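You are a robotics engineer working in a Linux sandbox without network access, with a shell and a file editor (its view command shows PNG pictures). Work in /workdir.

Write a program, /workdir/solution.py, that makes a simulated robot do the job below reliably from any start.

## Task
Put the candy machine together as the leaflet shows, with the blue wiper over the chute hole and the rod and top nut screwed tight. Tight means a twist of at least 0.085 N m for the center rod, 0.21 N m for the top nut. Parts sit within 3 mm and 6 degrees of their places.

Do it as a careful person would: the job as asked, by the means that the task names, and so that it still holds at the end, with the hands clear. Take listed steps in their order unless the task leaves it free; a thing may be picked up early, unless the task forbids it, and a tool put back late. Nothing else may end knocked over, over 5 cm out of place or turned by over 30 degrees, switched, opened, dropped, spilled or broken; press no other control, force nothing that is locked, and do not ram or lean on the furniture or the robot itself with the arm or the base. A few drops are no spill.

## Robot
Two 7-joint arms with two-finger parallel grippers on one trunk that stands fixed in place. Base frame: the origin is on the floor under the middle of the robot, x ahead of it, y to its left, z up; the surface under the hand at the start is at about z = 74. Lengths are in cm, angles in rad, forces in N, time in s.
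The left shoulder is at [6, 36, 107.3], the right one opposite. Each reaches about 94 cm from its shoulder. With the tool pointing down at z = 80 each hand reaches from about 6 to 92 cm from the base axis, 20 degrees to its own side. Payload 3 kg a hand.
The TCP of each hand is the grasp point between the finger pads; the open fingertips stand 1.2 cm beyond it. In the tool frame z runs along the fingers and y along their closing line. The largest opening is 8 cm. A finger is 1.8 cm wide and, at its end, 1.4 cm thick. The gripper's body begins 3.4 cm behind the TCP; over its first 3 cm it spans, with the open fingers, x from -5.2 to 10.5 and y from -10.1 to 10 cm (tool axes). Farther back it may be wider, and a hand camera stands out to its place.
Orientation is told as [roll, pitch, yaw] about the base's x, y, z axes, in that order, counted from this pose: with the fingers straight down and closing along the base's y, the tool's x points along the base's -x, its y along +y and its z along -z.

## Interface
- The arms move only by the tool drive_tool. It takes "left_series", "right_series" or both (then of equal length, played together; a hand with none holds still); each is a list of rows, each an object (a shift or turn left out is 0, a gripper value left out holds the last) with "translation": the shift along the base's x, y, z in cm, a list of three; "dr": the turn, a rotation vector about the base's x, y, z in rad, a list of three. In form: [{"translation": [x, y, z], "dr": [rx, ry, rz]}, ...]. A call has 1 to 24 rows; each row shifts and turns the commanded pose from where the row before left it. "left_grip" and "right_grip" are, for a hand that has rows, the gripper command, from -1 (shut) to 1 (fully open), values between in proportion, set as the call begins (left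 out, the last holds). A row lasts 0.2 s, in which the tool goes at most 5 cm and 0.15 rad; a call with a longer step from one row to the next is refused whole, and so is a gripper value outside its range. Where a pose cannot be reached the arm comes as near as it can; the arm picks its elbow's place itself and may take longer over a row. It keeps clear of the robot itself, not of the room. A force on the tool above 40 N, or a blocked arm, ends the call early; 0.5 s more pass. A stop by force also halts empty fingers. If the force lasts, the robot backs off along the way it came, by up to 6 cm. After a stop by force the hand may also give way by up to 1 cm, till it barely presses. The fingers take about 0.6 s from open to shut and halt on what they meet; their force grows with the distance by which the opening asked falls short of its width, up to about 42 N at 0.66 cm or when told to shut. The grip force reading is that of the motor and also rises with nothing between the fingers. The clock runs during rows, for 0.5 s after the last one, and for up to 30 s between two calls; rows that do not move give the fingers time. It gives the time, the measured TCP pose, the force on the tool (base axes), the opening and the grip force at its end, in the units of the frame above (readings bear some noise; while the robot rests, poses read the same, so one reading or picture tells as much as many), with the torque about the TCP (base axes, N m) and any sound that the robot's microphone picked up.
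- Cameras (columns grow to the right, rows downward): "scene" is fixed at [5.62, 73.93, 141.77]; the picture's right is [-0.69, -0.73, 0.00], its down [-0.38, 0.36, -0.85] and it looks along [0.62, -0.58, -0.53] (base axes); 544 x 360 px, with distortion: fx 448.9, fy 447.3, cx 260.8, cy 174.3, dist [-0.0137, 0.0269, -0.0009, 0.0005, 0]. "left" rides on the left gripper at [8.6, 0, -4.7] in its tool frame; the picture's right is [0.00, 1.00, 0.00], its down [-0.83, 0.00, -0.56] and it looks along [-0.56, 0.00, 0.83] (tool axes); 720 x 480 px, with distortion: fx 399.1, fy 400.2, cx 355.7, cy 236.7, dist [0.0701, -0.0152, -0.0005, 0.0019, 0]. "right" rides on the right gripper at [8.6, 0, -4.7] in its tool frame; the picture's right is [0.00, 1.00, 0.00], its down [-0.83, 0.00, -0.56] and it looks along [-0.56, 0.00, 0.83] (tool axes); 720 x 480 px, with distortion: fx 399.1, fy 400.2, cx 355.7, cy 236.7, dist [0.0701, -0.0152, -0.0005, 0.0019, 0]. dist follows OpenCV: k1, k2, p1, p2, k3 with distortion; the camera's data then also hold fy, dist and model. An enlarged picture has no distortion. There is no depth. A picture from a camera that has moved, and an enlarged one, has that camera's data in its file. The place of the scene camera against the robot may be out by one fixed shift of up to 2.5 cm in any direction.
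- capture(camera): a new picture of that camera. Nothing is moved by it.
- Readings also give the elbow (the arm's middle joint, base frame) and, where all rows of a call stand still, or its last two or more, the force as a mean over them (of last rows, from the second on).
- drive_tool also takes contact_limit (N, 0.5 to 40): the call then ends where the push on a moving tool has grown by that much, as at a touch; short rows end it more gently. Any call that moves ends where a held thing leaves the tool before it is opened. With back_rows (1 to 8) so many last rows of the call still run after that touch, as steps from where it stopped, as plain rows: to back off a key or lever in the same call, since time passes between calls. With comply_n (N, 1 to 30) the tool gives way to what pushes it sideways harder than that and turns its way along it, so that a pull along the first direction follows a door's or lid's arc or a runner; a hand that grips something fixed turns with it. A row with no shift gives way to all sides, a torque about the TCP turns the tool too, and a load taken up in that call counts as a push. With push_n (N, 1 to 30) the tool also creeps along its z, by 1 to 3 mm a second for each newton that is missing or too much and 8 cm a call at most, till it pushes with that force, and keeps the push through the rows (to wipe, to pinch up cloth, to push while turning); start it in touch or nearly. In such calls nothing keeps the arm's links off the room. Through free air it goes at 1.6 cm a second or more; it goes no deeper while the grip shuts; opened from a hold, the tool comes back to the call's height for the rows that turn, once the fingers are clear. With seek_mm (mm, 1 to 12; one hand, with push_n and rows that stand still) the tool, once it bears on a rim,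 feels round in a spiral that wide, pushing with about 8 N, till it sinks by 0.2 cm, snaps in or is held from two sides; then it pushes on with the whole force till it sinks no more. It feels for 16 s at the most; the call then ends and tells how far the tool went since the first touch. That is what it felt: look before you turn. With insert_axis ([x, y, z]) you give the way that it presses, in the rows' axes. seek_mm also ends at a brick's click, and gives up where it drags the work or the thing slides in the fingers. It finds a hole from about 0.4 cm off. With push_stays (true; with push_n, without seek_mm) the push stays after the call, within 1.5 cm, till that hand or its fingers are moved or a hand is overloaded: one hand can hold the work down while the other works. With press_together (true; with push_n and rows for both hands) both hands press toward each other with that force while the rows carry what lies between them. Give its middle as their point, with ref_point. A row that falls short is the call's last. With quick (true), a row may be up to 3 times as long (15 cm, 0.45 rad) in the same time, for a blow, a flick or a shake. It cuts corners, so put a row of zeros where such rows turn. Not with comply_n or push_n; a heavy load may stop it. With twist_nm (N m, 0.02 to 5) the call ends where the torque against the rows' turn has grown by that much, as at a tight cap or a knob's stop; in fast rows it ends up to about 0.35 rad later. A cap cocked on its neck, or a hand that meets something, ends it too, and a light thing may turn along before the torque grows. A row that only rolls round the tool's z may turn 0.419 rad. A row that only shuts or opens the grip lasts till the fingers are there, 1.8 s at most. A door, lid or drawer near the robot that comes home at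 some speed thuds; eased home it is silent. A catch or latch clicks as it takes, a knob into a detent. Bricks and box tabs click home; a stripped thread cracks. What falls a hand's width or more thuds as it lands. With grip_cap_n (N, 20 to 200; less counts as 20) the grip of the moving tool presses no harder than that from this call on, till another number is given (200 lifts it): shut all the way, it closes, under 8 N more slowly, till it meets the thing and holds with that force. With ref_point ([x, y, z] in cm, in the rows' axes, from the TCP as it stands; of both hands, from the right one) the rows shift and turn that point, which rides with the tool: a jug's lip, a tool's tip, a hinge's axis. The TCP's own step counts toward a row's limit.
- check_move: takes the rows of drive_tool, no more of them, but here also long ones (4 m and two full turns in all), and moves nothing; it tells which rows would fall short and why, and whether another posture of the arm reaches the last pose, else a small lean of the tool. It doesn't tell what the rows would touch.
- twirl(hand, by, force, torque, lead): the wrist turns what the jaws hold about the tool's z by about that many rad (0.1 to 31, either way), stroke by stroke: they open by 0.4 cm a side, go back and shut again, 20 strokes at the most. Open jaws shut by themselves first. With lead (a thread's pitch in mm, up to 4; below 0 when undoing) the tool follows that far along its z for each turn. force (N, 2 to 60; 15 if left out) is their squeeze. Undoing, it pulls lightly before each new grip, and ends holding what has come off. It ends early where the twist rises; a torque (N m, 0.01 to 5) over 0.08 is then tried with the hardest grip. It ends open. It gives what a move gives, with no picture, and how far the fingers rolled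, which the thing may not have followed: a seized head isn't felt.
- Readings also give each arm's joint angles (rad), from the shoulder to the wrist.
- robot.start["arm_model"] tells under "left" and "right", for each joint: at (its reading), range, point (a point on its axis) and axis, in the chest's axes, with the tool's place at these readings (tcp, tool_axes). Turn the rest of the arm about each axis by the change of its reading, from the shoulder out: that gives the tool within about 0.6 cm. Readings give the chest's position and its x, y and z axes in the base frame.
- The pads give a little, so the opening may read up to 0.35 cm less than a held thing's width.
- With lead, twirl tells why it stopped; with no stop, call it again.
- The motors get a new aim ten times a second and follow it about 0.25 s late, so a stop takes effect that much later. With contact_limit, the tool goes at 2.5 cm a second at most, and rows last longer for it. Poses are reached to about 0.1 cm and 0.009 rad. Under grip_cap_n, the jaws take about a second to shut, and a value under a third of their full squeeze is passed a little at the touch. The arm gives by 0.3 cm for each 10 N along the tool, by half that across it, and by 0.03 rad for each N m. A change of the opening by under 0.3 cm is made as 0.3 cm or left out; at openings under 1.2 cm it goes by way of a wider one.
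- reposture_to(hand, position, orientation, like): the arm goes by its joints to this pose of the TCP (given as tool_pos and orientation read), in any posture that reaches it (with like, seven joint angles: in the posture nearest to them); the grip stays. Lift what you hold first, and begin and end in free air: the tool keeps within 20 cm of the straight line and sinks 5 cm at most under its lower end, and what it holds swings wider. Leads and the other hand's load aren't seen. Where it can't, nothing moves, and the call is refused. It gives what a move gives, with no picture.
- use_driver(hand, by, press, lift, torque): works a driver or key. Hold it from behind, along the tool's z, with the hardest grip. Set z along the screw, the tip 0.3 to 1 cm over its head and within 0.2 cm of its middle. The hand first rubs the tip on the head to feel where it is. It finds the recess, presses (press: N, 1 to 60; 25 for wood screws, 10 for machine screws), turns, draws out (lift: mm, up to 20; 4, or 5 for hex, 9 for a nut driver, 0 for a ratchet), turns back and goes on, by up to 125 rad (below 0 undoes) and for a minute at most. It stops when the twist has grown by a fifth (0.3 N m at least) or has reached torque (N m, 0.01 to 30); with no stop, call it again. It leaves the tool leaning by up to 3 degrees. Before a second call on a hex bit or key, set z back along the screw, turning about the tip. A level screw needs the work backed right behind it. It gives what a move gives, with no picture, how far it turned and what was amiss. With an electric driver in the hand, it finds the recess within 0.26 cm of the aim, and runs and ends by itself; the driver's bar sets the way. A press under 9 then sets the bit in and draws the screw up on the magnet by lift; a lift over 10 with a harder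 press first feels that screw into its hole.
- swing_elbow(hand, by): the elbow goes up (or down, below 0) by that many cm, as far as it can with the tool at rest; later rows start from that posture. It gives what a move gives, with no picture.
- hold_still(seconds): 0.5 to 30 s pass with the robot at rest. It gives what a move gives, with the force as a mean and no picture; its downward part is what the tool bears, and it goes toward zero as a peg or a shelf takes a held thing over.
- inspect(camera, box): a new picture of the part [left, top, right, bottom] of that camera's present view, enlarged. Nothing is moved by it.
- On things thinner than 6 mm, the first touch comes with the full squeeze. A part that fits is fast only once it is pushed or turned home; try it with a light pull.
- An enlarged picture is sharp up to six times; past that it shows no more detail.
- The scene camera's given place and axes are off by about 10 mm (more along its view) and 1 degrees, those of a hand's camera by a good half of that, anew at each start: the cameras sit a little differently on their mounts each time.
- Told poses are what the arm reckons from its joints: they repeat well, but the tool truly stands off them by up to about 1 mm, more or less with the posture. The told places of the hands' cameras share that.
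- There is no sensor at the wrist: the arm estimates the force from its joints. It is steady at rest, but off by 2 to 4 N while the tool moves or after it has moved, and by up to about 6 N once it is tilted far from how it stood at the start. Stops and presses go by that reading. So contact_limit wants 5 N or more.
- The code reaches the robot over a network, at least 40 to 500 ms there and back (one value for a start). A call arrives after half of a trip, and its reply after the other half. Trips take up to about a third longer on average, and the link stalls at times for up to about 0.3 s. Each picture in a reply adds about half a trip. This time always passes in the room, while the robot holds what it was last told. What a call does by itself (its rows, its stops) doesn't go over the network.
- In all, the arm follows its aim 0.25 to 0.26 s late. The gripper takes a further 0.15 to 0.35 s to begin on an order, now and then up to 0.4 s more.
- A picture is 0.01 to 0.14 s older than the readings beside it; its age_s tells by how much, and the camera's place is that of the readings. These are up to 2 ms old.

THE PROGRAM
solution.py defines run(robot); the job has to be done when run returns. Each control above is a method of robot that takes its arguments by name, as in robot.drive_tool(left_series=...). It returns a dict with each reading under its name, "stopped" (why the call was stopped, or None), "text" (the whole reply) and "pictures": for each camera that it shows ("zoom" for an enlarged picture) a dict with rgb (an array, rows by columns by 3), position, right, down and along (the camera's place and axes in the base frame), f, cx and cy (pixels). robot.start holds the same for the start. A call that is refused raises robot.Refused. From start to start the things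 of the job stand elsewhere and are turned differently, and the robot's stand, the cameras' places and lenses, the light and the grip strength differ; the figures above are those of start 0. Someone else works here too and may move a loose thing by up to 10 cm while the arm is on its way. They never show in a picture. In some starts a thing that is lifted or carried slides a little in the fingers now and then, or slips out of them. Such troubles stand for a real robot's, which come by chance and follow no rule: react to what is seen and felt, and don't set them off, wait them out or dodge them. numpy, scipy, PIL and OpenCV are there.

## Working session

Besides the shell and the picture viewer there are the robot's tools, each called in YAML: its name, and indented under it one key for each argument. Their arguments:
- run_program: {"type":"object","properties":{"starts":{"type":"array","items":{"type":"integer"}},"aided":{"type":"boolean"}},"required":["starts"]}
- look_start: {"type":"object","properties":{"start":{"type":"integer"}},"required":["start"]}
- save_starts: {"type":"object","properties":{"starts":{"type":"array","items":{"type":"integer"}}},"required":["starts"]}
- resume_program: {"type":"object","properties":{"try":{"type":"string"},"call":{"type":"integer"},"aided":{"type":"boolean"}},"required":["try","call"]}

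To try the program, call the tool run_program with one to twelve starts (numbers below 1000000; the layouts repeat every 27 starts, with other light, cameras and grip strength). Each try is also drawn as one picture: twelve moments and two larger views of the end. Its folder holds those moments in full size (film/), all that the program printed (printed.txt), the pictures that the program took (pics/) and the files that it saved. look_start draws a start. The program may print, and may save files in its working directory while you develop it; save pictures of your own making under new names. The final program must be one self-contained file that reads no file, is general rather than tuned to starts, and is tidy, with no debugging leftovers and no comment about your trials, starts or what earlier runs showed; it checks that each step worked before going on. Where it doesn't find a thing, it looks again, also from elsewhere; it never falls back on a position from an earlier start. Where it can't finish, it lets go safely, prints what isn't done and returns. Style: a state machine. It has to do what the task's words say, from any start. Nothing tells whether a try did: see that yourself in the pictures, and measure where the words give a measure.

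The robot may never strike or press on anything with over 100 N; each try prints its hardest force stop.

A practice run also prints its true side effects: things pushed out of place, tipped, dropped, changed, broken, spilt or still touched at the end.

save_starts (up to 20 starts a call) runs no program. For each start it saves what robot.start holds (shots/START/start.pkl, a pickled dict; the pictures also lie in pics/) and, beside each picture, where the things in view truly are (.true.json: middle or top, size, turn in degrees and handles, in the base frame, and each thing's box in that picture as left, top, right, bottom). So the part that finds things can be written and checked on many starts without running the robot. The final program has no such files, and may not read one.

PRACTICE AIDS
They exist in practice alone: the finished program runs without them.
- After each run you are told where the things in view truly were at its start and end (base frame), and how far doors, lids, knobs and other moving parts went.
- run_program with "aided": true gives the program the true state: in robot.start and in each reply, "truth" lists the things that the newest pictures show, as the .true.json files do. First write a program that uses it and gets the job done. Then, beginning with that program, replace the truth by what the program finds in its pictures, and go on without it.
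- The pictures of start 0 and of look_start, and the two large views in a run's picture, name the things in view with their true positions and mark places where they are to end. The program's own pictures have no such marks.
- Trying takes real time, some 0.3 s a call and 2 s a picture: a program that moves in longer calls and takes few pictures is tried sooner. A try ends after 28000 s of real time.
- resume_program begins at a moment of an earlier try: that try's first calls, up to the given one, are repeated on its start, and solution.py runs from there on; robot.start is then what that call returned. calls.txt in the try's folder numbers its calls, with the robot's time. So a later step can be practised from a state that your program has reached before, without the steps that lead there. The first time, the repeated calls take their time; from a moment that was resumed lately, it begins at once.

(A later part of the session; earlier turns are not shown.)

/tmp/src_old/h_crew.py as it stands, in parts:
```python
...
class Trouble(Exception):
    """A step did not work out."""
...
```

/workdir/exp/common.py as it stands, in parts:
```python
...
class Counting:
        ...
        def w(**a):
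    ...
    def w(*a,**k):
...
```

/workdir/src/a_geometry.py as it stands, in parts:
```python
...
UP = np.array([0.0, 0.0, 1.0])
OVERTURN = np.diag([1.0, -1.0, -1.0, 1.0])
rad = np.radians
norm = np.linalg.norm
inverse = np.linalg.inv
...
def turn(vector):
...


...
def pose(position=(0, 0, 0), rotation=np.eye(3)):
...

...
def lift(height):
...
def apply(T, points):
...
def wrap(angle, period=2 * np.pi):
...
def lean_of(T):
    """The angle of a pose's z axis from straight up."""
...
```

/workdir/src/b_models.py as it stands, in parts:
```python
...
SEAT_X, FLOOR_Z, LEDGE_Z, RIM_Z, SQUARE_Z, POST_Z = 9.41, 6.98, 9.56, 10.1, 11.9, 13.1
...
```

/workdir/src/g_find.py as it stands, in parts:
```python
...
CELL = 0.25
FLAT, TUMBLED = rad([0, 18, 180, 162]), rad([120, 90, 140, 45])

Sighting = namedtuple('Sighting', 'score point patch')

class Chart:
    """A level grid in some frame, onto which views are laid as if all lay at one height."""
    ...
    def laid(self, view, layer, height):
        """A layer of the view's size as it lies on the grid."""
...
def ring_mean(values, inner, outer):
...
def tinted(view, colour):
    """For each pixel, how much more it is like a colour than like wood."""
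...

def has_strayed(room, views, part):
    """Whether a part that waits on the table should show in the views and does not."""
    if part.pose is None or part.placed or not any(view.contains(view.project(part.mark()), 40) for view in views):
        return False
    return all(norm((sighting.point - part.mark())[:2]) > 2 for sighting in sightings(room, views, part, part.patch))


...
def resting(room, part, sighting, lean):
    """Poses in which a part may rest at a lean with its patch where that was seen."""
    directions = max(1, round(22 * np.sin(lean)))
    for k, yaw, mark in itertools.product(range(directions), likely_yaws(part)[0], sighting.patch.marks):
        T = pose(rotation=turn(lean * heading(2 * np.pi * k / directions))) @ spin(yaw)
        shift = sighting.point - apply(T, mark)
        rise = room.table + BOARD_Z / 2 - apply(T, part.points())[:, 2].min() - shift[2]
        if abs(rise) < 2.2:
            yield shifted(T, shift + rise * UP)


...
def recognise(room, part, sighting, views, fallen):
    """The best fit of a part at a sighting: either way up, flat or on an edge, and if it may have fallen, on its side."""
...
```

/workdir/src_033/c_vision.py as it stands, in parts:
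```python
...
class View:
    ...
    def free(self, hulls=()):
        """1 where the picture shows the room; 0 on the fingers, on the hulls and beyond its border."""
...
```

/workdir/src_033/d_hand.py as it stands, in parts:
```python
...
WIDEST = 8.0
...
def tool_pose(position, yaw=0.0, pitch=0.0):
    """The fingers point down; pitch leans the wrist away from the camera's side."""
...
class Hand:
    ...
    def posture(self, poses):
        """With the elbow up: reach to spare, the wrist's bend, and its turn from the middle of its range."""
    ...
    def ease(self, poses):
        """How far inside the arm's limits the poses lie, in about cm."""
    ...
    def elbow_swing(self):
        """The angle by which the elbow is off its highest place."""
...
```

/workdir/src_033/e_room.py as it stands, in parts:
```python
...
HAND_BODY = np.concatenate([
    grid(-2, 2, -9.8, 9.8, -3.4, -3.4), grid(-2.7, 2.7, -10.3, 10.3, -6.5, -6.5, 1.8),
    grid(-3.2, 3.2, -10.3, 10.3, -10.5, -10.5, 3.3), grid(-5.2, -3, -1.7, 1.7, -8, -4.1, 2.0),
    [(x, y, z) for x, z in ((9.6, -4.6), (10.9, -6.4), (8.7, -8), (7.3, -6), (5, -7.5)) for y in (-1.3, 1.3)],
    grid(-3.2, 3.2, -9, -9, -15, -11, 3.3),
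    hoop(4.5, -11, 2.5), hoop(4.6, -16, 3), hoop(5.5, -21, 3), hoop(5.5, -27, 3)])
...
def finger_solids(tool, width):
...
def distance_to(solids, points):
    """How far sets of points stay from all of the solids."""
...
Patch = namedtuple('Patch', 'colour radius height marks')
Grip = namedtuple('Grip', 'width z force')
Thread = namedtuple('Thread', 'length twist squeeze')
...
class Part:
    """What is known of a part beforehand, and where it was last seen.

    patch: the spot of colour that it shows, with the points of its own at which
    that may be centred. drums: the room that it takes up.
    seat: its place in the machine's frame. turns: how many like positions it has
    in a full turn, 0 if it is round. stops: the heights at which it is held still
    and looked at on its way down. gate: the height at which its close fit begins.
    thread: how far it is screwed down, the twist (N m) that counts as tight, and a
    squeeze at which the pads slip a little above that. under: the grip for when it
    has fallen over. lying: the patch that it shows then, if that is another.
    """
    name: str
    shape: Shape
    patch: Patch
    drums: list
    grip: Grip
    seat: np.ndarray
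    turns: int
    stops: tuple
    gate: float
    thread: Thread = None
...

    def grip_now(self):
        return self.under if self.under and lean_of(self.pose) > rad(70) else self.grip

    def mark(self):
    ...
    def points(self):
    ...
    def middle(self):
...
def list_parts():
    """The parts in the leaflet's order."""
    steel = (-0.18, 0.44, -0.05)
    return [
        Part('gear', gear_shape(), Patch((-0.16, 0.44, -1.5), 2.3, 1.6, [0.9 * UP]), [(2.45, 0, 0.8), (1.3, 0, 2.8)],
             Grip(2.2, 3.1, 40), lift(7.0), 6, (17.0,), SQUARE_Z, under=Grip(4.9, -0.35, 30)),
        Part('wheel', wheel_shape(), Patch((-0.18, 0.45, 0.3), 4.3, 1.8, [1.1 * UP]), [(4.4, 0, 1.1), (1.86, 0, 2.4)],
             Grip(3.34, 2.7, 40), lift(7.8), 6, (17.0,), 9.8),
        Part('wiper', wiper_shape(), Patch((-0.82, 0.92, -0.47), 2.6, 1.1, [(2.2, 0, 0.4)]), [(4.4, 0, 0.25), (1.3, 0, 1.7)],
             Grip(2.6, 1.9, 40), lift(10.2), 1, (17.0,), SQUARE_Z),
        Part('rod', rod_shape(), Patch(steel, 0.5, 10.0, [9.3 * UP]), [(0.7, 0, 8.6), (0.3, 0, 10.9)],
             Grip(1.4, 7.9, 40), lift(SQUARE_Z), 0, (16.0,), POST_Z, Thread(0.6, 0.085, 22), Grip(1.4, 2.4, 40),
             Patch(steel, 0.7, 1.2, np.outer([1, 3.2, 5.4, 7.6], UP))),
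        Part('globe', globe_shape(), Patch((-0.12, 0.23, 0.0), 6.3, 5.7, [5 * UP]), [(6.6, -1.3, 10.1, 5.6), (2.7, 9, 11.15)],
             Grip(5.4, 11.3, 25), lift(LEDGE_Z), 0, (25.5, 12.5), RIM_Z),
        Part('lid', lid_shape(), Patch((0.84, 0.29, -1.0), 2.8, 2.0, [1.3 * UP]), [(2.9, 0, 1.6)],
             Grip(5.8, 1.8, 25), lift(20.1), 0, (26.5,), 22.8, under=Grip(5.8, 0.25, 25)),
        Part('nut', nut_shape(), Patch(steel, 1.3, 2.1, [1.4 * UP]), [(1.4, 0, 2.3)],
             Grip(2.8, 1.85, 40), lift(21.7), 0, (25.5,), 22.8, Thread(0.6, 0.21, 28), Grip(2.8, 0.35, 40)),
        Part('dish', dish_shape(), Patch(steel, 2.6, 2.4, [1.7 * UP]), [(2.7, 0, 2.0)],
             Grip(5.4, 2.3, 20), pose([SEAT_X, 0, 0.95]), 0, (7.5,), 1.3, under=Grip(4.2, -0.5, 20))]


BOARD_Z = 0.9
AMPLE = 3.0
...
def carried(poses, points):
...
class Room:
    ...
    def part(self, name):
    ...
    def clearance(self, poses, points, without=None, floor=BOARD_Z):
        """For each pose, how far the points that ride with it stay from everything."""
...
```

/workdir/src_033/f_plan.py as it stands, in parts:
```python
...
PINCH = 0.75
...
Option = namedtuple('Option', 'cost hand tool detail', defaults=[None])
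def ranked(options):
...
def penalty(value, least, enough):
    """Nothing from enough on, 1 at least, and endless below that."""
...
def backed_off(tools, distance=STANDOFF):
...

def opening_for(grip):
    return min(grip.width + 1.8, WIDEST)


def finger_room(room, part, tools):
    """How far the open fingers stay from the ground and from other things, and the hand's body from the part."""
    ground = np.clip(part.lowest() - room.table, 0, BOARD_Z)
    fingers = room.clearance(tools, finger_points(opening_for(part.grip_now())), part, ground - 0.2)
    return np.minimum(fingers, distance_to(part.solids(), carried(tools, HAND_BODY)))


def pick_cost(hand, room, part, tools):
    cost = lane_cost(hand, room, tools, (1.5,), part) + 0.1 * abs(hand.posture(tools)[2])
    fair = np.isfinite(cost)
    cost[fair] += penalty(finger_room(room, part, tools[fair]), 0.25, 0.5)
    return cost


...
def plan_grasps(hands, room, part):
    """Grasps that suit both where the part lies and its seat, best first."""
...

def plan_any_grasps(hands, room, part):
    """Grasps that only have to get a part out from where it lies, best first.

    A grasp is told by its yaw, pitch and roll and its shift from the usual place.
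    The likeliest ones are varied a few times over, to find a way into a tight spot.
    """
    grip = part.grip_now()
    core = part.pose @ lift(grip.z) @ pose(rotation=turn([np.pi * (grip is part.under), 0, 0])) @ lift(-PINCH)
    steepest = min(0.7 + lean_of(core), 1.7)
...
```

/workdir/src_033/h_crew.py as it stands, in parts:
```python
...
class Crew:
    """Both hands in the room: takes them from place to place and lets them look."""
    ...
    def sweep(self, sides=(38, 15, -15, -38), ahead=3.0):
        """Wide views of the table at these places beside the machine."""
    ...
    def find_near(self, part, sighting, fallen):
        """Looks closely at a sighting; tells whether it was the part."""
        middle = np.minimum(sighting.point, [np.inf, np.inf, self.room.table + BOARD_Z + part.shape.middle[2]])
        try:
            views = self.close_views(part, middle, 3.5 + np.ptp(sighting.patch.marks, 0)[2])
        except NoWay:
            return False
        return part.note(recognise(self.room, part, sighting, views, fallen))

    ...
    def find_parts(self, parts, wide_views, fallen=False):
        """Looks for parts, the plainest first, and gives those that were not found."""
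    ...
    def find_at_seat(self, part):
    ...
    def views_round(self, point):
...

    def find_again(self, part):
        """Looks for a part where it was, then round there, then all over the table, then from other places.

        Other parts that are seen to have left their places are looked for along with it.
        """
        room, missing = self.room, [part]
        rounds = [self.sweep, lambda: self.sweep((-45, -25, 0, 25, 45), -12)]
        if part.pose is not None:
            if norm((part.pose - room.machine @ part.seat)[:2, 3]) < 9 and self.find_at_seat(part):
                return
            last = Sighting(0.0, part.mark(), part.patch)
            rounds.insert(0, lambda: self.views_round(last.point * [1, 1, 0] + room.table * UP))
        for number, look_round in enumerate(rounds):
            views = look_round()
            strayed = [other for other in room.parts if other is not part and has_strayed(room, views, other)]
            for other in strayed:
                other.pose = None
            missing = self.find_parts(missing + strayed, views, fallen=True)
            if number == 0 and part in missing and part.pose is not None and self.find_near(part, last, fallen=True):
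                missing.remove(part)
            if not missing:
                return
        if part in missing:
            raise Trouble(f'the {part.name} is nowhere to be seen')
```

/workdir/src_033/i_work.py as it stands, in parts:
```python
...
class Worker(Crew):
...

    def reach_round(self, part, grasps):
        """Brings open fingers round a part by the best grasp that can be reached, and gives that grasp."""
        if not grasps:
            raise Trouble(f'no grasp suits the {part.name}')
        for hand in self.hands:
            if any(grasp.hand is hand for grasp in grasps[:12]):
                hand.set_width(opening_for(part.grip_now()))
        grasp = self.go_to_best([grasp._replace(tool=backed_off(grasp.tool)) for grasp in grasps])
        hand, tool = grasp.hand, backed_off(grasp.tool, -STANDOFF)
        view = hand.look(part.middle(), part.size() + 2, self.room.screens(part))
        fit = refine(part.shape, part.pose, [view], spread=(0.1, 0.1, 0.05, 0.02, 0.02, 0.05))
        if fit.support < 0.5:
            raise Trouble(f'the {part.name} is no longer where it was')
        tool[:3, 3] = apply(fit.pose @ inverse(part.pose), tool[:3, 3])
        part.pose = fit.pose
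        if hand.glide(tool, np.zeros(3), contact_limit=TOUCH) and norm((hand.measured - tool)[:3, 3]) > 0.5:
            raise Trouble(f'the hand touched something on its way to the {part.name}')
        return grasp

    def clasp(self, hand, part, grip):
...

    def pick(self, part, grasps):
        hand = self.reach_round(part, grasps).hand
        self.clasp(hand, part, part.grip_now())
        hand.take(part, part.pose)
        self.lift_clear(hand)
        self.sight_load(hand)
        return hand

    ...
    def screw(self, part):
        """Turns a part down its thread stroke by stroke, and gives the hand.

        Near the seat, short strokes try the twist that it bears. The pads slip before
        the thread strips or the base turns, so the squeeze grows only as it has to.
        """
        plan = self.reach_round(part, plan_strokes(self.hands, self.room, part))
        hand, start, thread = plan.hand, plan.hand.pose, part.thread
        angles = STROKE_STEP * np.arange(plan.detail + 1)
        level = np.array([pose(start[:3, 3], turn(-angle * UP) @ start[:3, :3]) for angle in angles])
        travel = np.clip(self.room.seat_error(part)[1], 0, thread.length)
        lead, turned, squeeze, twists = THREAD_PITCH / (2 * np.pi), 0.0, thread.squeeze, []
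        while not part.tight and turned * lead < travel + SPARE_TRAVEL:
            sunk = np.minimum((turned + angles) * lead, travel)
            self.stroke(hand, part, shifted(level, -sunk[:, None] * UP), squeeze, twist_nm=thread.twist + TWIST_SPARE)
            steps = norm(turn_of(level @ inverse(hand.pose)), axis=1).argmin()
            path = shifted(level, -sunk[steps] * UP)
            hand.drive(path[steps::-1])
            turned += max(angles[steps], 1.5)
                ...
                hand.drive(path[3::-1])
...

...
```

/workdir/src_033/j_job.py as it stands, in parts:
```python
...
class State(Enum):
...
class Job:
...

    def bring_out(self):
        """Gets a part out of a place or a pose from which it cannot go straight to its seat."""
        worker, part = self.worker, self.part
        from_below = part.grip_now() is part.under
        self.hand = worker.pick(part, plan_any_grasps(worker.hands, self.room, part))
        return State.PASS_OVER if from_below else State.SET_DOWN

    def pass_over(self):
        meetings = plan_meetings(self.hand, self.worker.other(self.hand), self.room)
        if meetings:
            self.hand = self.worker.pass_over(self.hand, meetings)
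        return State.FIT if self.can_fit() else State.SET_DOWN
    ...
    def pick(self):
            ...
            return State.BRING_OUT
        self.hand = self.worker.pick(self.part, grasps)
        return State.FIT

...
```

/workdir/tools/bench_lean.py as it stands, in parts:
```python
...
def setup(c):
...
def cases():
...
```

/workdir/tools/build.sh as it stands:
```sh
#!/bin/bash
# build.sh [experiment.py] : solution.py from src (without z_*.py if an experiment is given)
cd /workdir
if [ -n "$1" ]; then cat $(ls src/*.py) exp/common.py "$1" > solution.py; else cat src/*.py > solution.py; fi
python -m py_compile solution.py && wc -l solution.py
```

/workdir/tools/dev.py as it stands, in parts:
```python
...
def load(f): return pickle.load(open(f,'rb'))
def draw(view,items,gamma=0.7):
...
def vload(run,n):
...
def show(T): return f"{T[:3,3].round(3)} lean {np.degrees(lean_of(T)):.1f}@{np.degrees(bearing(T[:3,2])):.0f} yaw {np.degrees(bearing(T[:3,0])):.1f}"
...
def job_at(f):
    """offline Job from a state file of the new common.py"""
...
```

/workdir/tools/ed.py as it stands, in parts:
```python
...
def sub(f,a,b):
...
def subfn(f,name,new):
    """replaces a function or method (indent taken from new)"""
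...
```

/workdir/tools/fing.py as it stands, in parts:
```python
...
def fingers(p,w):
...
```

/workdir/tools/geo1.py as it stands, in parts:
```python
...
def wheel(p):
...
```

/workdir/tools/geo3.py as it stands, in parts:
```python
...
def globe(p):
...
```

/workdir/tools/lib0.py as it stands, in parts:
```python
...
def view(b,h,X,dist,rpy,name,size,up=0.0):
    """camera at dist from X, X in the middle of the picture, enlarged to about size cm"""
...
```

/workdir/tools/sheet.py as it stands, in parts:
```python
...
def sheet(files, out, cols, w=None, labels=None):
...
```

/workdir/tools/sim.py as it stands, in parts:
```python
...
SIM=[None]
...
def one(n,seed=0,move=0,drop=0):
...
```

```bash
cd /workdir; sed -n 150,200p tools/sim.py; python - <<'E'
import pickle,numpy as np
s=pickle.load(open('/workdir/shots/4/start.pkl','rb')); m=s['arm_model']['right']
for k in m: print(k,np.round(m[k],2).tolist())
E
cat > /tmp/t.py <<'E'
import sim
from sim import *
_g=Crew.go
def go(c,h,T):
    r=_g(c,h,T)
    if c.room.leaflet and SIM[0].job.part: print(SIM[0].state,h.side,r,T[:3,3].round(0),'post',np.round(h.posture(T),2),'j',h.joints.round(1),'sw',round(np.degrees(h.elbow_swing())),file=sys.stderr)
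    if SIM[0].job.part and SIM[0].job.part.name=='wiper': raise SystemExit
    return r
Crew.go=go
sim.one((4,0,0,0))
E
OMP_NUM_THREADS=1 tools/py /tmp/t.py 2>&1 | tail -12
```

```text
    return r
Crew.go_to_best=_go
for _s in State:
    if _s is not State.END:
        def _w(self,fn=getattr(Job,_s.name.lower()),name=_s.name):
            SIM[0].state=f'{name} {self.part.name if self.part else ""}'; SIM[0].seq.append(SIM[0].state); return fn(self)
        setattr(Job,_s.name.lower(),_w)
def one(n,seed=0,move=0,drop=0):
    s=SIM[0]=Sim(n,seed,move,drop); s.seq=[]; s.job=Job(s); out=io.StringIO(); t=time.process_time()
    with contextlib.redirect_stdout(out): s.job.run()
    ok=all(p.done() for p in s.job.room.parts)
    s.notes+=[x for a,x in zip(s.seq[1:],s.seq) if 'RECOVER' in a and not ok or 'RECOVER' in a and not move and not drop]
    lines=[l for l in out.getvalue().split('\n') if l and 'no longer where' not in l and 'slipped' not in l]
    return (f'{n}/{seed} {"ok" if ok else "FAIL"} t={s.t:.0f}+{time.process_time()-t:.0f} e={s.emax:.1f} ({s.eat}) sw={s.swings} j2={s.j2:.2f} hh={s.hh:.0f}{s.hat if s.hh<15 else ""} out={sum("BRING" in x for x in s.seq)}'
        +''.join('\n    '+x for x in (s.notes if not ok or lines else [x for x in s.notes if 'moved' not in x and 'dropped' not in x and 'check short' not in x])[:8]+list(dict.fromkeys(lines))[:5]))
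if __name__=='__main__':
    from multiprocessing import Pool
    ns=list(range(27)) if sys.argv[1]=='all' else [int(x) for x in sys.argv[1].split(',')]
    a=[int(x) for x in sys.argv[2:]]+[0,0,0]
    if os.environ.get('PRE'): exec(os.environ['PRE'],vars(dev))
    def f(n): return one(n,a[2],a[0],a[1])
    with Pool(2) as P:
        for r in P.imap(f,ns): print(r,flush=True)
at [0.02, -0.1, 0.0, 2.13, 0.0, 1.11, 0.02]
range [[-2.86, 2.86], [-1.73, 1.73], [-2.86, 2.86], [0.1, 3.04], [-2.86, 2.86], [-0.58, 3.12], [-3.65, 2.08]]
point [[6.0, -36.0, 0.0], [6.0, -36.0, 0.0], [2.92, -36.05, 31.45], [11.13, -35.91, 32.25], [49.18, -35.27, 22.54], [49.18, -35.27, 22.54], [57.97, -35.12, 11.83]]
axis [[0.0, 0.0, 1.0], [-0.02, 1.0, 0.0], [-0.1, -0.0, 1.0], [-0.02, 1.0, 0.0], [0.9, 0.02, -0.45], [-0.02, 1.0, 0.0], [-0.0, 0.0, -1.0]]
    sim.one((4,0,0,0))
    ~~~~~~~^^^^^^^^^^^
  File "/workdir/tools/sim.py", line 158, in one
    s=SIM[0]=Sim(n,seed,move,drop); s.seq=[]; s.job=Job(s); out=io.StringIO(); t=time.process_time()
             ~~~^^^^^^^^^^^^^^^^^^
  File "/workdir/tools/sim.py", line 13, in __init__
    s.start=load(f'/workdir/shots/{n}/start.pkl'); s.ch=np.array(s.start['chest position']); s.true=true_room(n); s.rng=np.random.default_rng(seed*100+n)
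            ~~~~^^^^^^^^^^^^^^^^^^^^^^^^^^^^^^^^^
  File "/workdir/tools/dev.py", line 6, in load
    def load(f): return pickle.load(open(f,'rb'))
                                    ~~~~^^^^^^^^
FileNotFoundError: [Errno 2] No such file or directory: '/workdir/shots/(4, 0, 0, 0)/start.pkl'Traceback (most recent call last):
  File "<stdin>", line 3, in <module>
    return _wrapfunc(a, 'round', decimals=decimals, out=out)
    return _wrapit(obj, method, *args, **kwds)
    result = getattr(arr, method)(*args, **kwds)
numpy._core._exceptions._UFuncOutputCastingError: Cannot cast ufunc 'multiply' output from dtype('float64') to dtype('bool') with casting rule 'same_kind'
```

```bash
cd /workdir; sed -i 's/sim.one((4,0,0,0))/sim.one(4)/' /tmp/t.py; OMP_NUM_THREADS=1 tools/py /tmp/t.py 2>&1 | tail -8; python - <<'E'
import pickle,numpy as np
s=pickle.load(open('/workdir/shots/4/start.pkl','rb')); m=s['arm_model']['right']
print({k:v for k,v in m.items() if k not in('at','range','point','axis')})
E
# distribution of joint 5 and grasp leans in the logged runs
grep -h " go True" runs/03[12]_*/log.txt | sed 's/.*j=\[//; s/\]//' | awk '{a=$5<0?-$5:$5; h[int(a*4)/4]++} END{for(k in h) print k,h[k]}' | sort -n | tr '\n' ';'; echo
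for r in runs/031_*; do awk '/^== /{s=$2" "$3} / go True/{last=$0} /> aim/{if(!(s in seen)){seen[s]=1; match(last,/lean [0-9]+/); l=substr(last,RSTART+5,RLENGTH-5); if(l+0>=20){ match(last,/j=.*/); print s,"lean",l,substr(last,RSTART)}}}' $r/log.txt; done | grep -v dish
```

```text
PICK gear right True [77. -3. 83.] post [5.39 0.82 1.02] j [ 0.6  1.  -0.2  1.3 -0.3  0.8 -1.8] sw 5
FIT gear right True [74. 10. 94.] post [3.79 0.86 1.61] j [ 0.6  0.9  0.   1.1 -0.3  0.9 -2.4] sw 4
PICK wheel right True [ 75. -17.  83.] post [7.98 0.98 0.43] j [ 0.6  0.9 -0.3  1.4 -0.1  0.9 -1.3] sw 12
FIT wheel right True [74. 10. 94.] post [3.82 0.85 1.61] j [ 0.6  0.9  0.   1.1 -0.3  0.9 -2.4] sw 4
PICK wiper right True [ 64. -35.  82.] post [22.85  0.67 -1.92] j [ 0.3  0.6 -0.4  2.1  1.1  0.8  0.8] sw 16
{'slides': [False, False, False, False, False, False, False], 'tcp': [57.96, -35.11, 1.83], 'tool_axes': [[-1.0, 0.0005, 0.0008], [0.0005, 1.0, 0.0001], [-0.0008, 0.0001, -1.0]]}
0 2642;0.25 272;0.5 75;0.75 14;1 3;1.5 6;1.75 2;2 4;
FIT wiper lean 20 j=[ 0.4  0.9  0.2  1.2  0.   0.8 -0.5]
FIT rod lean 20 j=[ 0.5  0.8  0.2  1.2 -0.3  0.8 -2.6]
FIT nut lean 20 j=[ 0.4  0.8  0.4  1.1 -0.5  1.  -2.6]
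FIT gear lean 30 j=[ 0.7  0.8 -0.1  1.3 -0.4  0.6 -2.2]
FIT rod lean 20 j=[ 0.4  0.8  0.3  1.2 -0.4  0.9 -2.6]
FIT wheel lean 20 j=[ 0.4  1.   0.3  1.  -0.6  0.9 -2.3]
FIT wiper lean 20 j=[ 0.4  1.   0.1  1.   0.1  0.9 -0.7]
FIT rod lean 20 j=[ 0.4  0.9  0.2  1.1 -0.2  0.9 -3.1]
FIT globe lean 20 j=[ 0.3  0.7  0.3  1.1 -0.4  1.2 -2.3]
FIT nut lean 20 j=[ 0.3  0.9  0.3  1.  -0.3  0.9 -3. ]
FIT wiper lean 30 j=[ 0.6  1.   0.2  0.9 -0.7  1.1 -1.7]
FIT rod lean 20 j=[ 0.4  0.8  0.3  1.2 -0.4  0.9 -2.6]
FIT wiper lean 20 j=[ 0.6  0.9 -0.2  1.   0.6  1.2  1.6]
FIT gear lean 20 j=[ 0.3  0.9  0.3  1.2 -0.6  0.8 -2.4]
FIT wiper lean 20 j=[ 0.5  0.9  0.1  1.1 -0.4  0.9 -2.2]
FIT globe lean 20 j=[ 0.4  0.7  0.1  1.  -0.   1.1 -3.2]
FIT lid lean 21 j=[ 0.4  0.7  0.1  1.2 -0.   0.8 -3.2]
FIT rod lean 20 j=[ 0.5  0.8  0.2  1.2 -0.4  0.8 -2.6]
FIT nut lean 20 j=[ 0.7  0.8 -0.1  1.1 -0.1  0.9  0.4]
FIT gear lean 20 j=[ 0.6  0.9  0.1  1.1 -0.4  0.9 -2.3]
FIT rod lean 21 j=[ 0.6  0.9  0.1  1.1 -0.3  0.9 -2.3]
FIT wiper lean 20 j=[ 0.4  0.9  0.3  1.2 -0.4  0.7 -2.9]
FIT gear lean 30 j=[-0.   0.5 -0.   1.6 -0.1  1.5 -0.3]
FIT wheel lean 20 j=[-0.   0.3 -0.1  2.1  0.5  0.8  1.3]
FIT wiper lean 21 j=[-0.   0.3 -0.1  2.1  0.6  0.8  1.3]
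FIT globe lean 30 j=[-0.1  0.  -0.1  2.   0.6  1.1  1.5]
FIT nut lean 20 j=[ 0.   0.1 -0.2  2.1  0.5  0.8  1.6]
FIT wiper lean 20 j=[ 0.6  0.7 -0.2  1.6 -0.2  0.7  0.9]
FIT lid lean 30 j=[ 0.2  0.5  0.2  1.6  0.4  0.8 -1.3]
FIT wheel lean 20 j=[ 0.5  0.9  0.3  1.1 -0.5  0.9 -2.3]
```

```bash
cd /workdir; for r in runs/03[12]_*; do awk -v r=${r#runs/} '/^== /{s=$2" "$3} / go True/{j=$0; sub(/.*j=\[/,"",j); sub(/\]/,"",j); split(j,a," "); if(a[5]>1.2||a[5]<-1.2) print r,s,$0}' $r/log.txt; done | cut -c1-190; cat /tmp/rec2.txt
```

```text
031_start5017 PASS_OVER nut     r go True [ 56.    0.4 104.2] lean 104 yaw 84 off 0.02 swing 2 j=[ 0.2  0.4  0.1  2.2  2.   1.6 -2.5]
031_start5017 PASS_OVER nut     l go True [ 56.    7.9 104.4] lean 90 yaw 4 off 0.06 swing 2 j=[ 0.3  0.2 -0.1  2.3  1.7  1.5 -0.8]
031_start5024 PASS_OVER nut     r go True [ 50.    0.1 104.8] lean 66 yaw 88 off 0.04 swing 2 j=[ 0.6 -0.  -0.1  2.3  1.6  0.9 -2.2]
031_start5024 PASS_OVER nut     l go True [ 50.    7.8 104.2] lean 90 yaw -0 off 0.05 swing 0 j=[ 0.1  0.1  0.1  2.4  1.7  1.5 -1. ]
031_start82 FIT dish     r go True [ 49.8 -29.   84.4] lean 57 yaw 137 off 0.07 swing 1 j=[ 0.7  0.2 -0.3  2.6 -1.8  0.8 -0.4]
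031_start86 PICK dish     l go True [56.4  3.2 82. ] lean 38 yaw -40 off 0.04 swing 2 j=[ 0.7  0.5 -0.2  2.  -2.1  0.1  1.9]
032_start201 PASS_OVER gear     r go True [ 50.   -0.5 104.7] lean 67 yaw 89 off 0.07 swing 2 j=[ 0.4  0.   0.   2.3  1.6  1.  -2.2]
032_start201 PASS_OVER gear     l go True [ 50.    9.1 104.3] lean 90 yaw -0 off 0.03 swing 1 j=[ 0.3  0.1 -0.1  2.4  1.7  1.5 -1. ]
032_start210 PASS_OVER gear     l go True [ 55.8   0.2 103.9] lean 122 yaw -52 off 0.08 swing 1 j=[ 0.4  0.5 -0.1  2.2  2.2  1.9 -2.1]
032_start210 PASS_OVER gear     r go True [ 55.3  -8.9 103.2] lean 101 yaw -30 off 0.06 swing 0 j=[ 0.2  0.3 -0.1  2.3  1.8  1.7 -0.4]
032_start211 PASS_OVER gear     l go True [ 55.9   0.3 103.8] lean 125 yaw -55 off 0.06 swing 5 j=[ 0.2  0.6  0.1  2.2  2.1  2.  -2.2]
032_start211 PASS_OVER gear     r go True [ 55.4  -8.9 105.3] lean 80 yaw 31 off 0.05 swing 2 j=[-0.2  0.2  0.4  2.2  1.5  1.3 -1.3]
```

```bash
cd /workdir; python - <<'E'
import sys; sys.path.insert(0,'/workdir/tools')
from ed import *
f='e_room.py'
sub(f,"Grip = namedtuple('Grip', 'width z force')","Grip = namedtuple('Grip', 'width z force below aside play', defaults=[False, (0.0, 0.0, 0.0), 1.8])")
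sub(f,"""    squeeze at which the pads slip a little above that. under: the grip for when it
    has fallen over. lying: the patch that it shows then, if that is another.
""","""    squeeze at which the pads slip a little above that. under: the grip for when it
    has fallen over. lying: the patch that it shows then, if that is another.
    A grip tells the width between the pads, the TCP's height on the part, the squeeze,
    how far beside the part's axis it is, and the play between the open fingers.
""")
subfn(f,'grip_now','''
    def grips(self):
        """The grips to try as the part lies: the one that faces up first, and those with little play last."""
        grips = [self.under, self.grip] if lean_of(self.pose) > rad(70) else [self.grip, self.under]
        grips = grips if abs(self.pose[2, 2]) < 0.8 else grips[:1]
        return grips + [grip._replace(play=0.8) for grip in grips]
''')
sub(f,"under=Grip(4.9, -0.35, 30))","under=Grip(4.9, -0.35, 30, True))")
sub(f,"(17.0,), 9.8),","(17.0,), 9.8, under=Grip(7.5, -0.2, 30, True, (3.2, 0, 0))),")
sub(f,"lift(10.2), 1, (17.0,), SQUARE_Z),","lift(10.2), 1, (17.0,), SQUARE_Z, under=Grip(2.6, -0.1, 40, True)),")
sub(f,"Grip(1.4, 2.4, 40),","Grip(1.4, 2.4, 40, True),")
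sub(f,"(25.5, 12.5), RIM_Z),","(25.5, 12.5), RIM_Z, under=Grip(0.3, -0.3, 30, True, (0, 5.03, 0))),")
sub(f,"under=Grip(5.8, 0.25, 25))","under=Grip(5.8, 0.25, 25, True))")
sub(f,"Grip(2.8, 0.35, 40))","Grip(2.8, 0.35, 40, True))")
sub(f,"under=Grip(4.2, -0.5, 20))","under=Grip(4.2, -0.5, 20, True))")
f='f_plan.py'
sub(f,"min(grip.width + 1.8, WIDEST)","min(grip.width + grip.play, WIDEST)")
sub(f,"def finger_room(room, part, tools):","def finger_room(room, part, grip, tools):")
sub(f,"opening_for(part.grip_now())","opening_for(grip)")
sub(f,"def pick_cost(hand, room, part, tools):",'''def edge_room(part, grip, tools):
    """How far fingers that reach in from below stay from those edges of a part which stand out beyond the grip."""
    edges = part.shape.points[norm(part.shape.points[:, :2], axis=1) > grip.width / 2 + 0.3]
    if not grip.below or not len(edges):
        return np.full(len(tools), AMPLE)
    return distance_to(finger_solids(np.eye(4), grip.width + 0.6), carried(inverse(tools) @ part.pose, edges[::2]))


def pick_cost(hand, room, part, grip, tools):''')
sub(f,"finger_room(room, part, tools[fair])","finger_room(room, part, grip, tools[fair])")
sub(f,"pick_cost(hand, room, part, tools)\n","pick_cost(hand, room, part, part.grip, tools)\n")
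subfn(f,'plan_any_grasps','''
def plan_any_grasps(hands, room, part, grip):
    """Grasps that only have to get a part out from where it lies, best first.

    A grasp is told by its yaw, pitch and roll and its shift from the usual place.
    The likeliest ones are varied a few times over, to find a way into a tight spot.
    """
    core = part.pose @ lift(grip.z) @ (OVERTURN if grip.below else np.eye(4)) @ lift(-PINCH)
    steepest = min(0.7 + lean_of(core), 1.7)
    sideways = 2.2 if part.lying and grip.below else 0.5
    low, high = np.array([[-7, -steepest, -0.35, -sideways, -0.45, 0], [7, steepest, 0.35, sideways, 0.45, 0.6]])
    narrow = (opening_for(grip) - grip.width - 0.5) / 1.3
    low, high = (limit * [1, 1, max(narrow, 0.2), 1, narrow, 1] for limit in (low, high))
    chance, grasps = np.random.default_rng(0), []
    for hand in hands:
        ways = chance.uniform(low, high, (2400, 6))
        ways[:800, 2:] = 0
        for width in (0.3, 0.2, 0.1, 0.05):
            if part.turns == 6 and not grip.below:
                ways[:, 0] -= wrap(ways[:, 0], np.pi / 3)
            tools = core @ np.array([tool_pose(turn(UP * yaw) @ grip.aside, yaw, pitch) @ pose(rotation=turn([roll, 0, 0]))
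                                     @ pose((x, y, -PINCH - higher)) for yaw, pitch, roll, x, y, higher in ways])
            awkward = ((ways[:, 1:] / [0.9, 0.2, 0.8 * sideways, 0.5, 0.4]) ** 2).sum(1) + (np.arccos(-tools[:, 2, 2]) / 0.6) ** 2
            _, pitch, roll, x, _, higher = abs(ways.T)
            bite = np.minimum(0.3 + 0.6 * abs(np.cos(pitch)) - higher - grip.width / 2 * roll, 0.8 - x * abs(np.cos(pitch)))
            lane = np.array([tools, backed_off(tools)])
            margin = np.min([hand.ease(lane).min(0) - 0.8, room.clearance(lane, HAND_BODY, part).min(0) - 0.4, 4 * bite,
                             4 * (finger_room(room, part, grip, tools) - 0.25), 30 * (edge_room(part, grip, tools) - 0.17)], 0)
            best = np.argsort(0.03 * awkward - np.minimum(margin, 1))[:30]
            costs = awkward[best] + pick_cost(hand, room, part, grip, tools[best]) + penalty(bite[best], 0, 0.3)
            grasps += [Option(cost, hand, tool) for cost, tool in zip(costs, tools[best]) if margin[best[0]] >= 0]
            ways = np.clip(np.repeat(ways[best], 20, 0) + width * chance.normal(size=(600, 6)) * np.minimum(high, 1), low, high)
    return ranked(grasps)
'''.replace("[Option(cost, hand, tool) for cost, tool in zip(costs, tools[best]) if margin[best[0]] >= 0]","[Option(cost, hand, tools[i]) for cost, i in zip(costs, best) if margin[i] >= 0]"))
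f='i_work.py'
sub(f,"def reach_round(self, part, grasps):","def reach_round(self, part, grip, grasps):")
sub(f,"opening_for(part.grip_now())","opening_for(grip)")
sub(f,"""    def pick(self, part, grasps):
        hand = self.reach_round(part, grasps).hand
        self.clasp(hand, part, part.grip_now())""","""    def pick(self, part, grip, grasps):
        hand = self.reach_round(part, grip, grasps).hand
        self.clasp(hand, part, grip)""")
sub(f,"self.reach_round(part, plan_strokes","self.reach_round(part, part.grip, plan_strokes")
f='j_job.py'
subfn(f,'bring_out','''
    def bring_out(self):
        """Gets a part out of a place or a pose from which it cannot go straight to its seat."""
        worker, part = self.worker, self.part
        for grip in part.grips():
            grasps = plan_any_grasps(worker.hands, self.room, part, grip)
            if grasps:
                self.hand = worker.pick(part, grip, grasps)
                return State.PASS_OVER if grip.below else State.SET_DOWN
        raise Trouble(f'no grasp suits the {part.name}')
''')
sub(f,"self.worker.pick(self.part, grasps)","self.worker.pick(self.part, self.part.grip, grasps)")
f='g_find.py'
sub(f,"Sighting = namedtuple('Sighting', 'score point patch')","Sighting = namedtuple('Sighting', 'score point patch ground', defaults=[BOARD_Z / 2])")
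sub(f,"def has_strayed(",'''def sighting_on_machine(room, views, part):
    """Where round its seat a part's colour shows best, as if it had fallen there."""
    x, _, z = part.seat[:3, 3]
    patch, ground = part.lying or part.patch, z if z > POST_Z else min(z, LEDGE_Z)
    chart = Chart(room.machine @ pose([x, 0, ground + patch.height]), -9, 9, -9, 9)
    tint = np.mean([chart.laid(view, tinted(view, patch.colour) * view.free(), 0) for view in views], 0)
    score = ring_mean(tint, 0, patch.radius) * (norm(chart.cells, axis=-1) < 4.5)
    return Sighting(float(score.max()), apply(chart.frame, chart.cells.reshape(-1, 3)[score.argmax()]), patch, ground)


def has_strayed(''')
sub(f,"rise = room.table + BOARD_Z / 2 - ","rise = room.table + sighting.ground - ")
f='h_crew.py'
sub(f,"self.room.table + BOARD_Z + part.shape.middle[2]])","self.room.table + sighting.ground + part.shape.middle[2] + 0.5])")
subfn(f,'find_again','''
    def find_on_machine(self, part):
        views = self.views_round(apply(self.room.machine, part.seat[:3, 3]))
        sighting = sighting_on_machine(self.room, views, part)
        return sighting.score > 0.1 and self.find_near(part, sighting, fallen=True)

    def find_again(self, part):
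        """Looks for a part where it was, round there, all over the table, on the machine and then from other places.

        Other parts that are seen to have left their places are looked for along with it.
        """
        room, missing = self.room, [part]
        rounds = [(self.sweep, lambda: self.find_on_machine(part)),
                  (lambda: self.sweep((-45, -25, 0, 25, 45), -12), lambda: self.find_at_seat(part))]
        if part.pose is not None:
            if norm((part.pose - room.machine @ part.seat)[:2, 3]) < 9 and self.find_at_seat(part):
                return
            last = Sighting(0.0, part.mark(), part.patch)
            rounds.insert(0, (lambda: self.views_round(last.point * [1, 1, 0] + room.table * UP),
                              lambda: self.find_near(part, last, fallen=True)))
        for look_round, look_closely in rounds:
            views = look_round()
            strayed = [other for other in room.parts if other is not part and has_strayed(room, views, other)]
            for other in strayed:
                other.pose = None
            missing = self.find_parts(missing + strayed, views, fallen=True)
            if part in missing and look_closely():
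                missing.remove(part)
            if not missing:
                return
        if part in missing:
            raise Trouble(f'the {part.name} is nowhere to be seen')
''')
E
grep -n "grip_now" src/* tools/*.py exp/common.py; cat /tmp/rec2.txt; for s in 203 205 206; do grep -A45 "INJECT truth gear" runs/032_start$s/log.txt | grep -E "INJECT|recognise|> (find|sweep)|^==|lambda" | head -9 | cut -c1-150; ls runs/032_start$s/s0*_find_*.state | head -1; done
```

```text
INJECT truth gear [1.7 2.6 9.9] tilt 43 [72.4, 7.5, 83.7] view 35
== RECOVER gear call 207 t=264
== LOCATE gear call 209 t=269
 > find_machine
== FIND gear call 223 t=289
 > find_again gear
 > find_at_seat gear
  <lambda> gear v[38, 39] s=0.28 [74.674 11.031 85.558] lean 31.4@-117 yaw 152.0  (15.5s)
 > find_part gear
runs/032_start203/s0162_find_gear.state
INJECT truth gear [ 2.2 -1.1  9.6] tilt 67 [76.8, 6.3, 83.7] view 27
== RECOVER gear call 162 t=227
== LOCATE gear call 164 t=232
 > find_machine
== FIND gear call 174 t=244
 > find_again gear
 > find_at_seat gear
  <lambda> gear v[30, 31] s=0.26 [79.255  4.252 85.727] lean 4.1@13 yaw 157.2  (5.1s)
 > find_part gear
runs/032_start205/s0174_find_gear.state
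INJECT truth gear [ 2.  -0.2  9.3] tilt 94 [72.0, 5.3, 83.3] view 27
== RECOVER gear call 169 t=242
== LOCATE gear call 171 t=247
 > find_machine
== FIND gear call 185 t=268
 > find_again gear
 > find_at_seat gear
  <lambda> gear v[30, 31] s=0.26 [73.206  6.038 84.259] lean 17.7@-96 yaw 173.4  (5.6s)
 > find_part gear
runs/032_start206/s0185_find_gear.state
```

```bash
cd /workdir; sed -i 's/rad(\[120, 90, 140, 45\])/rad([120, 90, 140, 42, 65])/' src/g_find.py; sleep 240; cat /tmp/rec2.txt; cat > /tmp/t.py <<'E'
from dev import *
ims=[]
for s,st,n,t in ((203,223,38,[72.4,7.5,83.7]),(205,174,30,[76.8,6.3,83.7]),(206,185,30,[72,5.3,83.3])):
    run=f'/workdir/runs/032_start{s}'; job=job_at(f'{run}/s{st:04d}_find_gear.state'); room=job.room; part=room.part('gear')
    W=[vload(run,k) for k in (n+2,n+3)]; V=[vload(run,k) for k in (n,n+1)]
    S=sighting_on_machine(room,W,part); t0=time.process_time(); f=recognise(room,part,S,V,True)
    print(s,[w.d['wide'] for w in W],round(S.score,2),S.point-t,round(f.support,2),show(f.pose),apply(f.pose,part.shape.middle)-t,time.process_time()-t0)
    ims+=[draw(v,[(part.shape,f.pose)]) for v in V]; part.pose=f.pose
    print('  direct',len(plan_grasps(job.worker.hands,room,part)),[(g.below,g.play,(G:=plan_any_grasps(job.worker.hands,room,part,g)) and round(G[0].cost,1)) for g in part.grips()])
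sheet(ims,'/tmp/a.png',3,560)
E
OMP_NUM_THREADS=1 timeout 330 tools/py /tmp/t.py
```

```text
(no output)
```

```bash
top -b -n1 | head -15
```

```text
top - 11:04:54 up  5:34,  0 users,  load average: 2.59, 2.67, 2.27
Tasks: 82 total, 3 running, 79 sleep, 0 d-sleep, 0 stopped, 0 zombie
%Cpu(s): 95.1 us,  4.9 sy,  0.0 ni,  0.0 id,  0.0 wa,  0.0 hi,  0.0 si,  0.0 st 
MiB Mem :   3984.7 total,   3060.4 free,    577.7 used,    600.3 buff/cache     
MiB Swap:      0.0 total,      0.0 free,      0.0 used.   3407.1 avail Mem 

  PID USER      PR  NI    VIRT    RES    SHR S  %CPU  %MEM     TIME+ COMMAND
 2597 agent     20   0  445040 150164  23212 R 100.0   3.7   9:32.61 python3.13
 2598 agent     20   0  445584 150836  23212 R  97.9   3.7   9:29.99 python3.13
 5411 root      20   0       0      0      0 I   4.9   0.0   1:47.19 kdamond.0
    1 root      10 -10   65848  13608  10036 S   0.0   0.3   2:53.28 process_a+
    2 root      20   0       0      0      0 S   0.0   0.0   0:00.01 kthreadd
    3 root      20   0       0      0      0 S   0.0   0.0   0:00.00 pool_work+
    4 root       0 -20       0      0      0 I   0.0   0.0   0:00.00 kworker/R+
    5 root       0 -20       0      0      0 I   0.0   0.0   0:00.00 kworker/R+
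```

```bash
cd /workdir; for i in $(seq 56); do [ -s /tmp/rec2.txt ] && break; sleep 10; done; cat /tmp/rec2.txt
```

```text
bad [('lid', 178, 4, 0.83, 8)]
11.076923076923077
```

```bash
cd /workdir; PYTHONUNBUFFERED=1 OMP_NUM_THREADS=1 timeout 570 tools/py /tmp/t.py
```

```text
203 [True, True] 0.77 [ 0.163  0.648 -1.327] 0.8 [72.951  8.151 82.505] lean 42.9@-131 yaw -37.1 [-0.074 -0.069 -0.17 ] 83.723867144
  direct 0 [(False, 1.8, np.float64(5.9)), (True, 1.8, []), (False, 0.8, []), (True, 0.8, [])]
205 [True, True] 0.65 [ 0.195  0.381 -0.977] 0.83 [75.75   6.956 83.137] lean 67.3@-33 yaw 1.4 [ 0.034 -0.045 -0.023] 61.42298078899999
  direct 0 [(False, 1.8, np.float64(2.7)), (True, 1.8, []), (False, 0.8, np.float64(2.5)), (True, 0.8, [])]
206 [True, True] 0.64 [-0.273  0.095 -0.681] 0.78 [70.634  5.563 83.469] lean 94.4@-12 yaw 82.1 [-0.002 -0.034  0.062] 54.05793607300001
  direct 0 [(True, 1.8, []), (False, 1.8, np.float64(5.9)), (True, 0.8, []), (False, 0.8, np.float64(5.9))]
```

```bash
cd /workdir; cp /tmp/a.png /tmp/well.png; cat > /tmp/t2.py <<'E'
from bench_lean import *
ims=[]
for c in cases():
    if c[0]=='drop' and load(c[1])['name']=='lid' and load(c[1])['truth']['tilt']>170:
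        room,part,S,views,tilt=setup(c); print(c,load(c[1])['truth']); ims+=[draw(v,[]) for v in views]
w=cv2.imread('/tmp/well.png'); h=w.shape[0]//2
sheet(ims[:2]+[w[:h,:560],w[h:,:560]],'/tmp/a.png',4,420)
E
tools/py /tmp/t2.py
```

```text
(no output)
```

View /tmp/a.png

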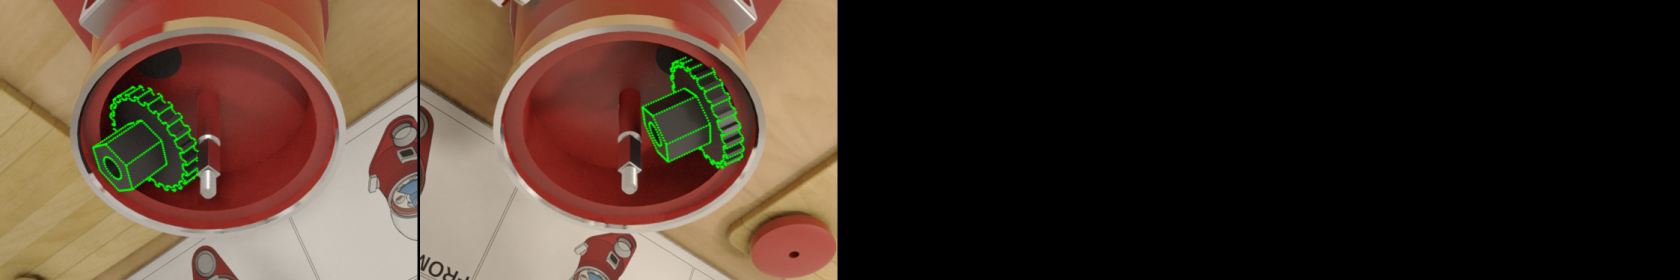

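```bash
cd /workdir; grep -H "recognise lid" runs/0[23]*/log.txt | grep -E "lean 1[5-8][0-9]" | grep -E "s=0.[6-9]" | cut -c1-130
tools/build.sh exp/full.py; OMP_NUM_THREADS=1 OPENBLAS_NUM_THREADS=1 timeout 500 tools/py tools/sim.py 2,3,7,9 1 1 3
```

```text
runs/024_start12/log.txt:  recognise lid v[65, 66] s=0.65 [82.524 13.661 76.   ] lean 176.1@-141 yaw -6.9  (5.6s)
runs/032_start203/log.txt:  recognise lid v[11, 12] s=0.67 [74.514 25.661 76.662] lean 178.0@162 yaw -57.3  (5.4s)
2464 solution.py
2/3 ok t=1302+89 e=0.8 (SURVEY  y=47 j=[-0.1  0.4  0.2  1.8 -0.2  0.9 -1.9]) sw=2 j2=-0.18 hh=8SET_DOWN nut right [ 56.  -5. 103.] out=2
3/3 ok t=1245+46 e=3.5 (SURVEY  y=45 j=[-0.2  0.4  0.1  1.8 -0.1  0.9 -1.9]) sw=5 j2=-0.28 hh=11FIT gear left [ 57.   8. 106.] out=1
7/3 ok t=1231+46 e=1.1 (SURVEY  y=42 j=[-0.   0.5 -0.   1.4 -0.1  1.2 -1.1]) sw=12 j2=-0.26 hh=11FIT gear right [ 50.  -8. 104.] out=1
9/3 ok t=1187+39 e=5.5 (SURVEY  y=42 j=[-0.4  0.5  0.3  1.6 -0.2  1.  -2.9]) sw=19 j2=-0.52 hh=19 out=0
```

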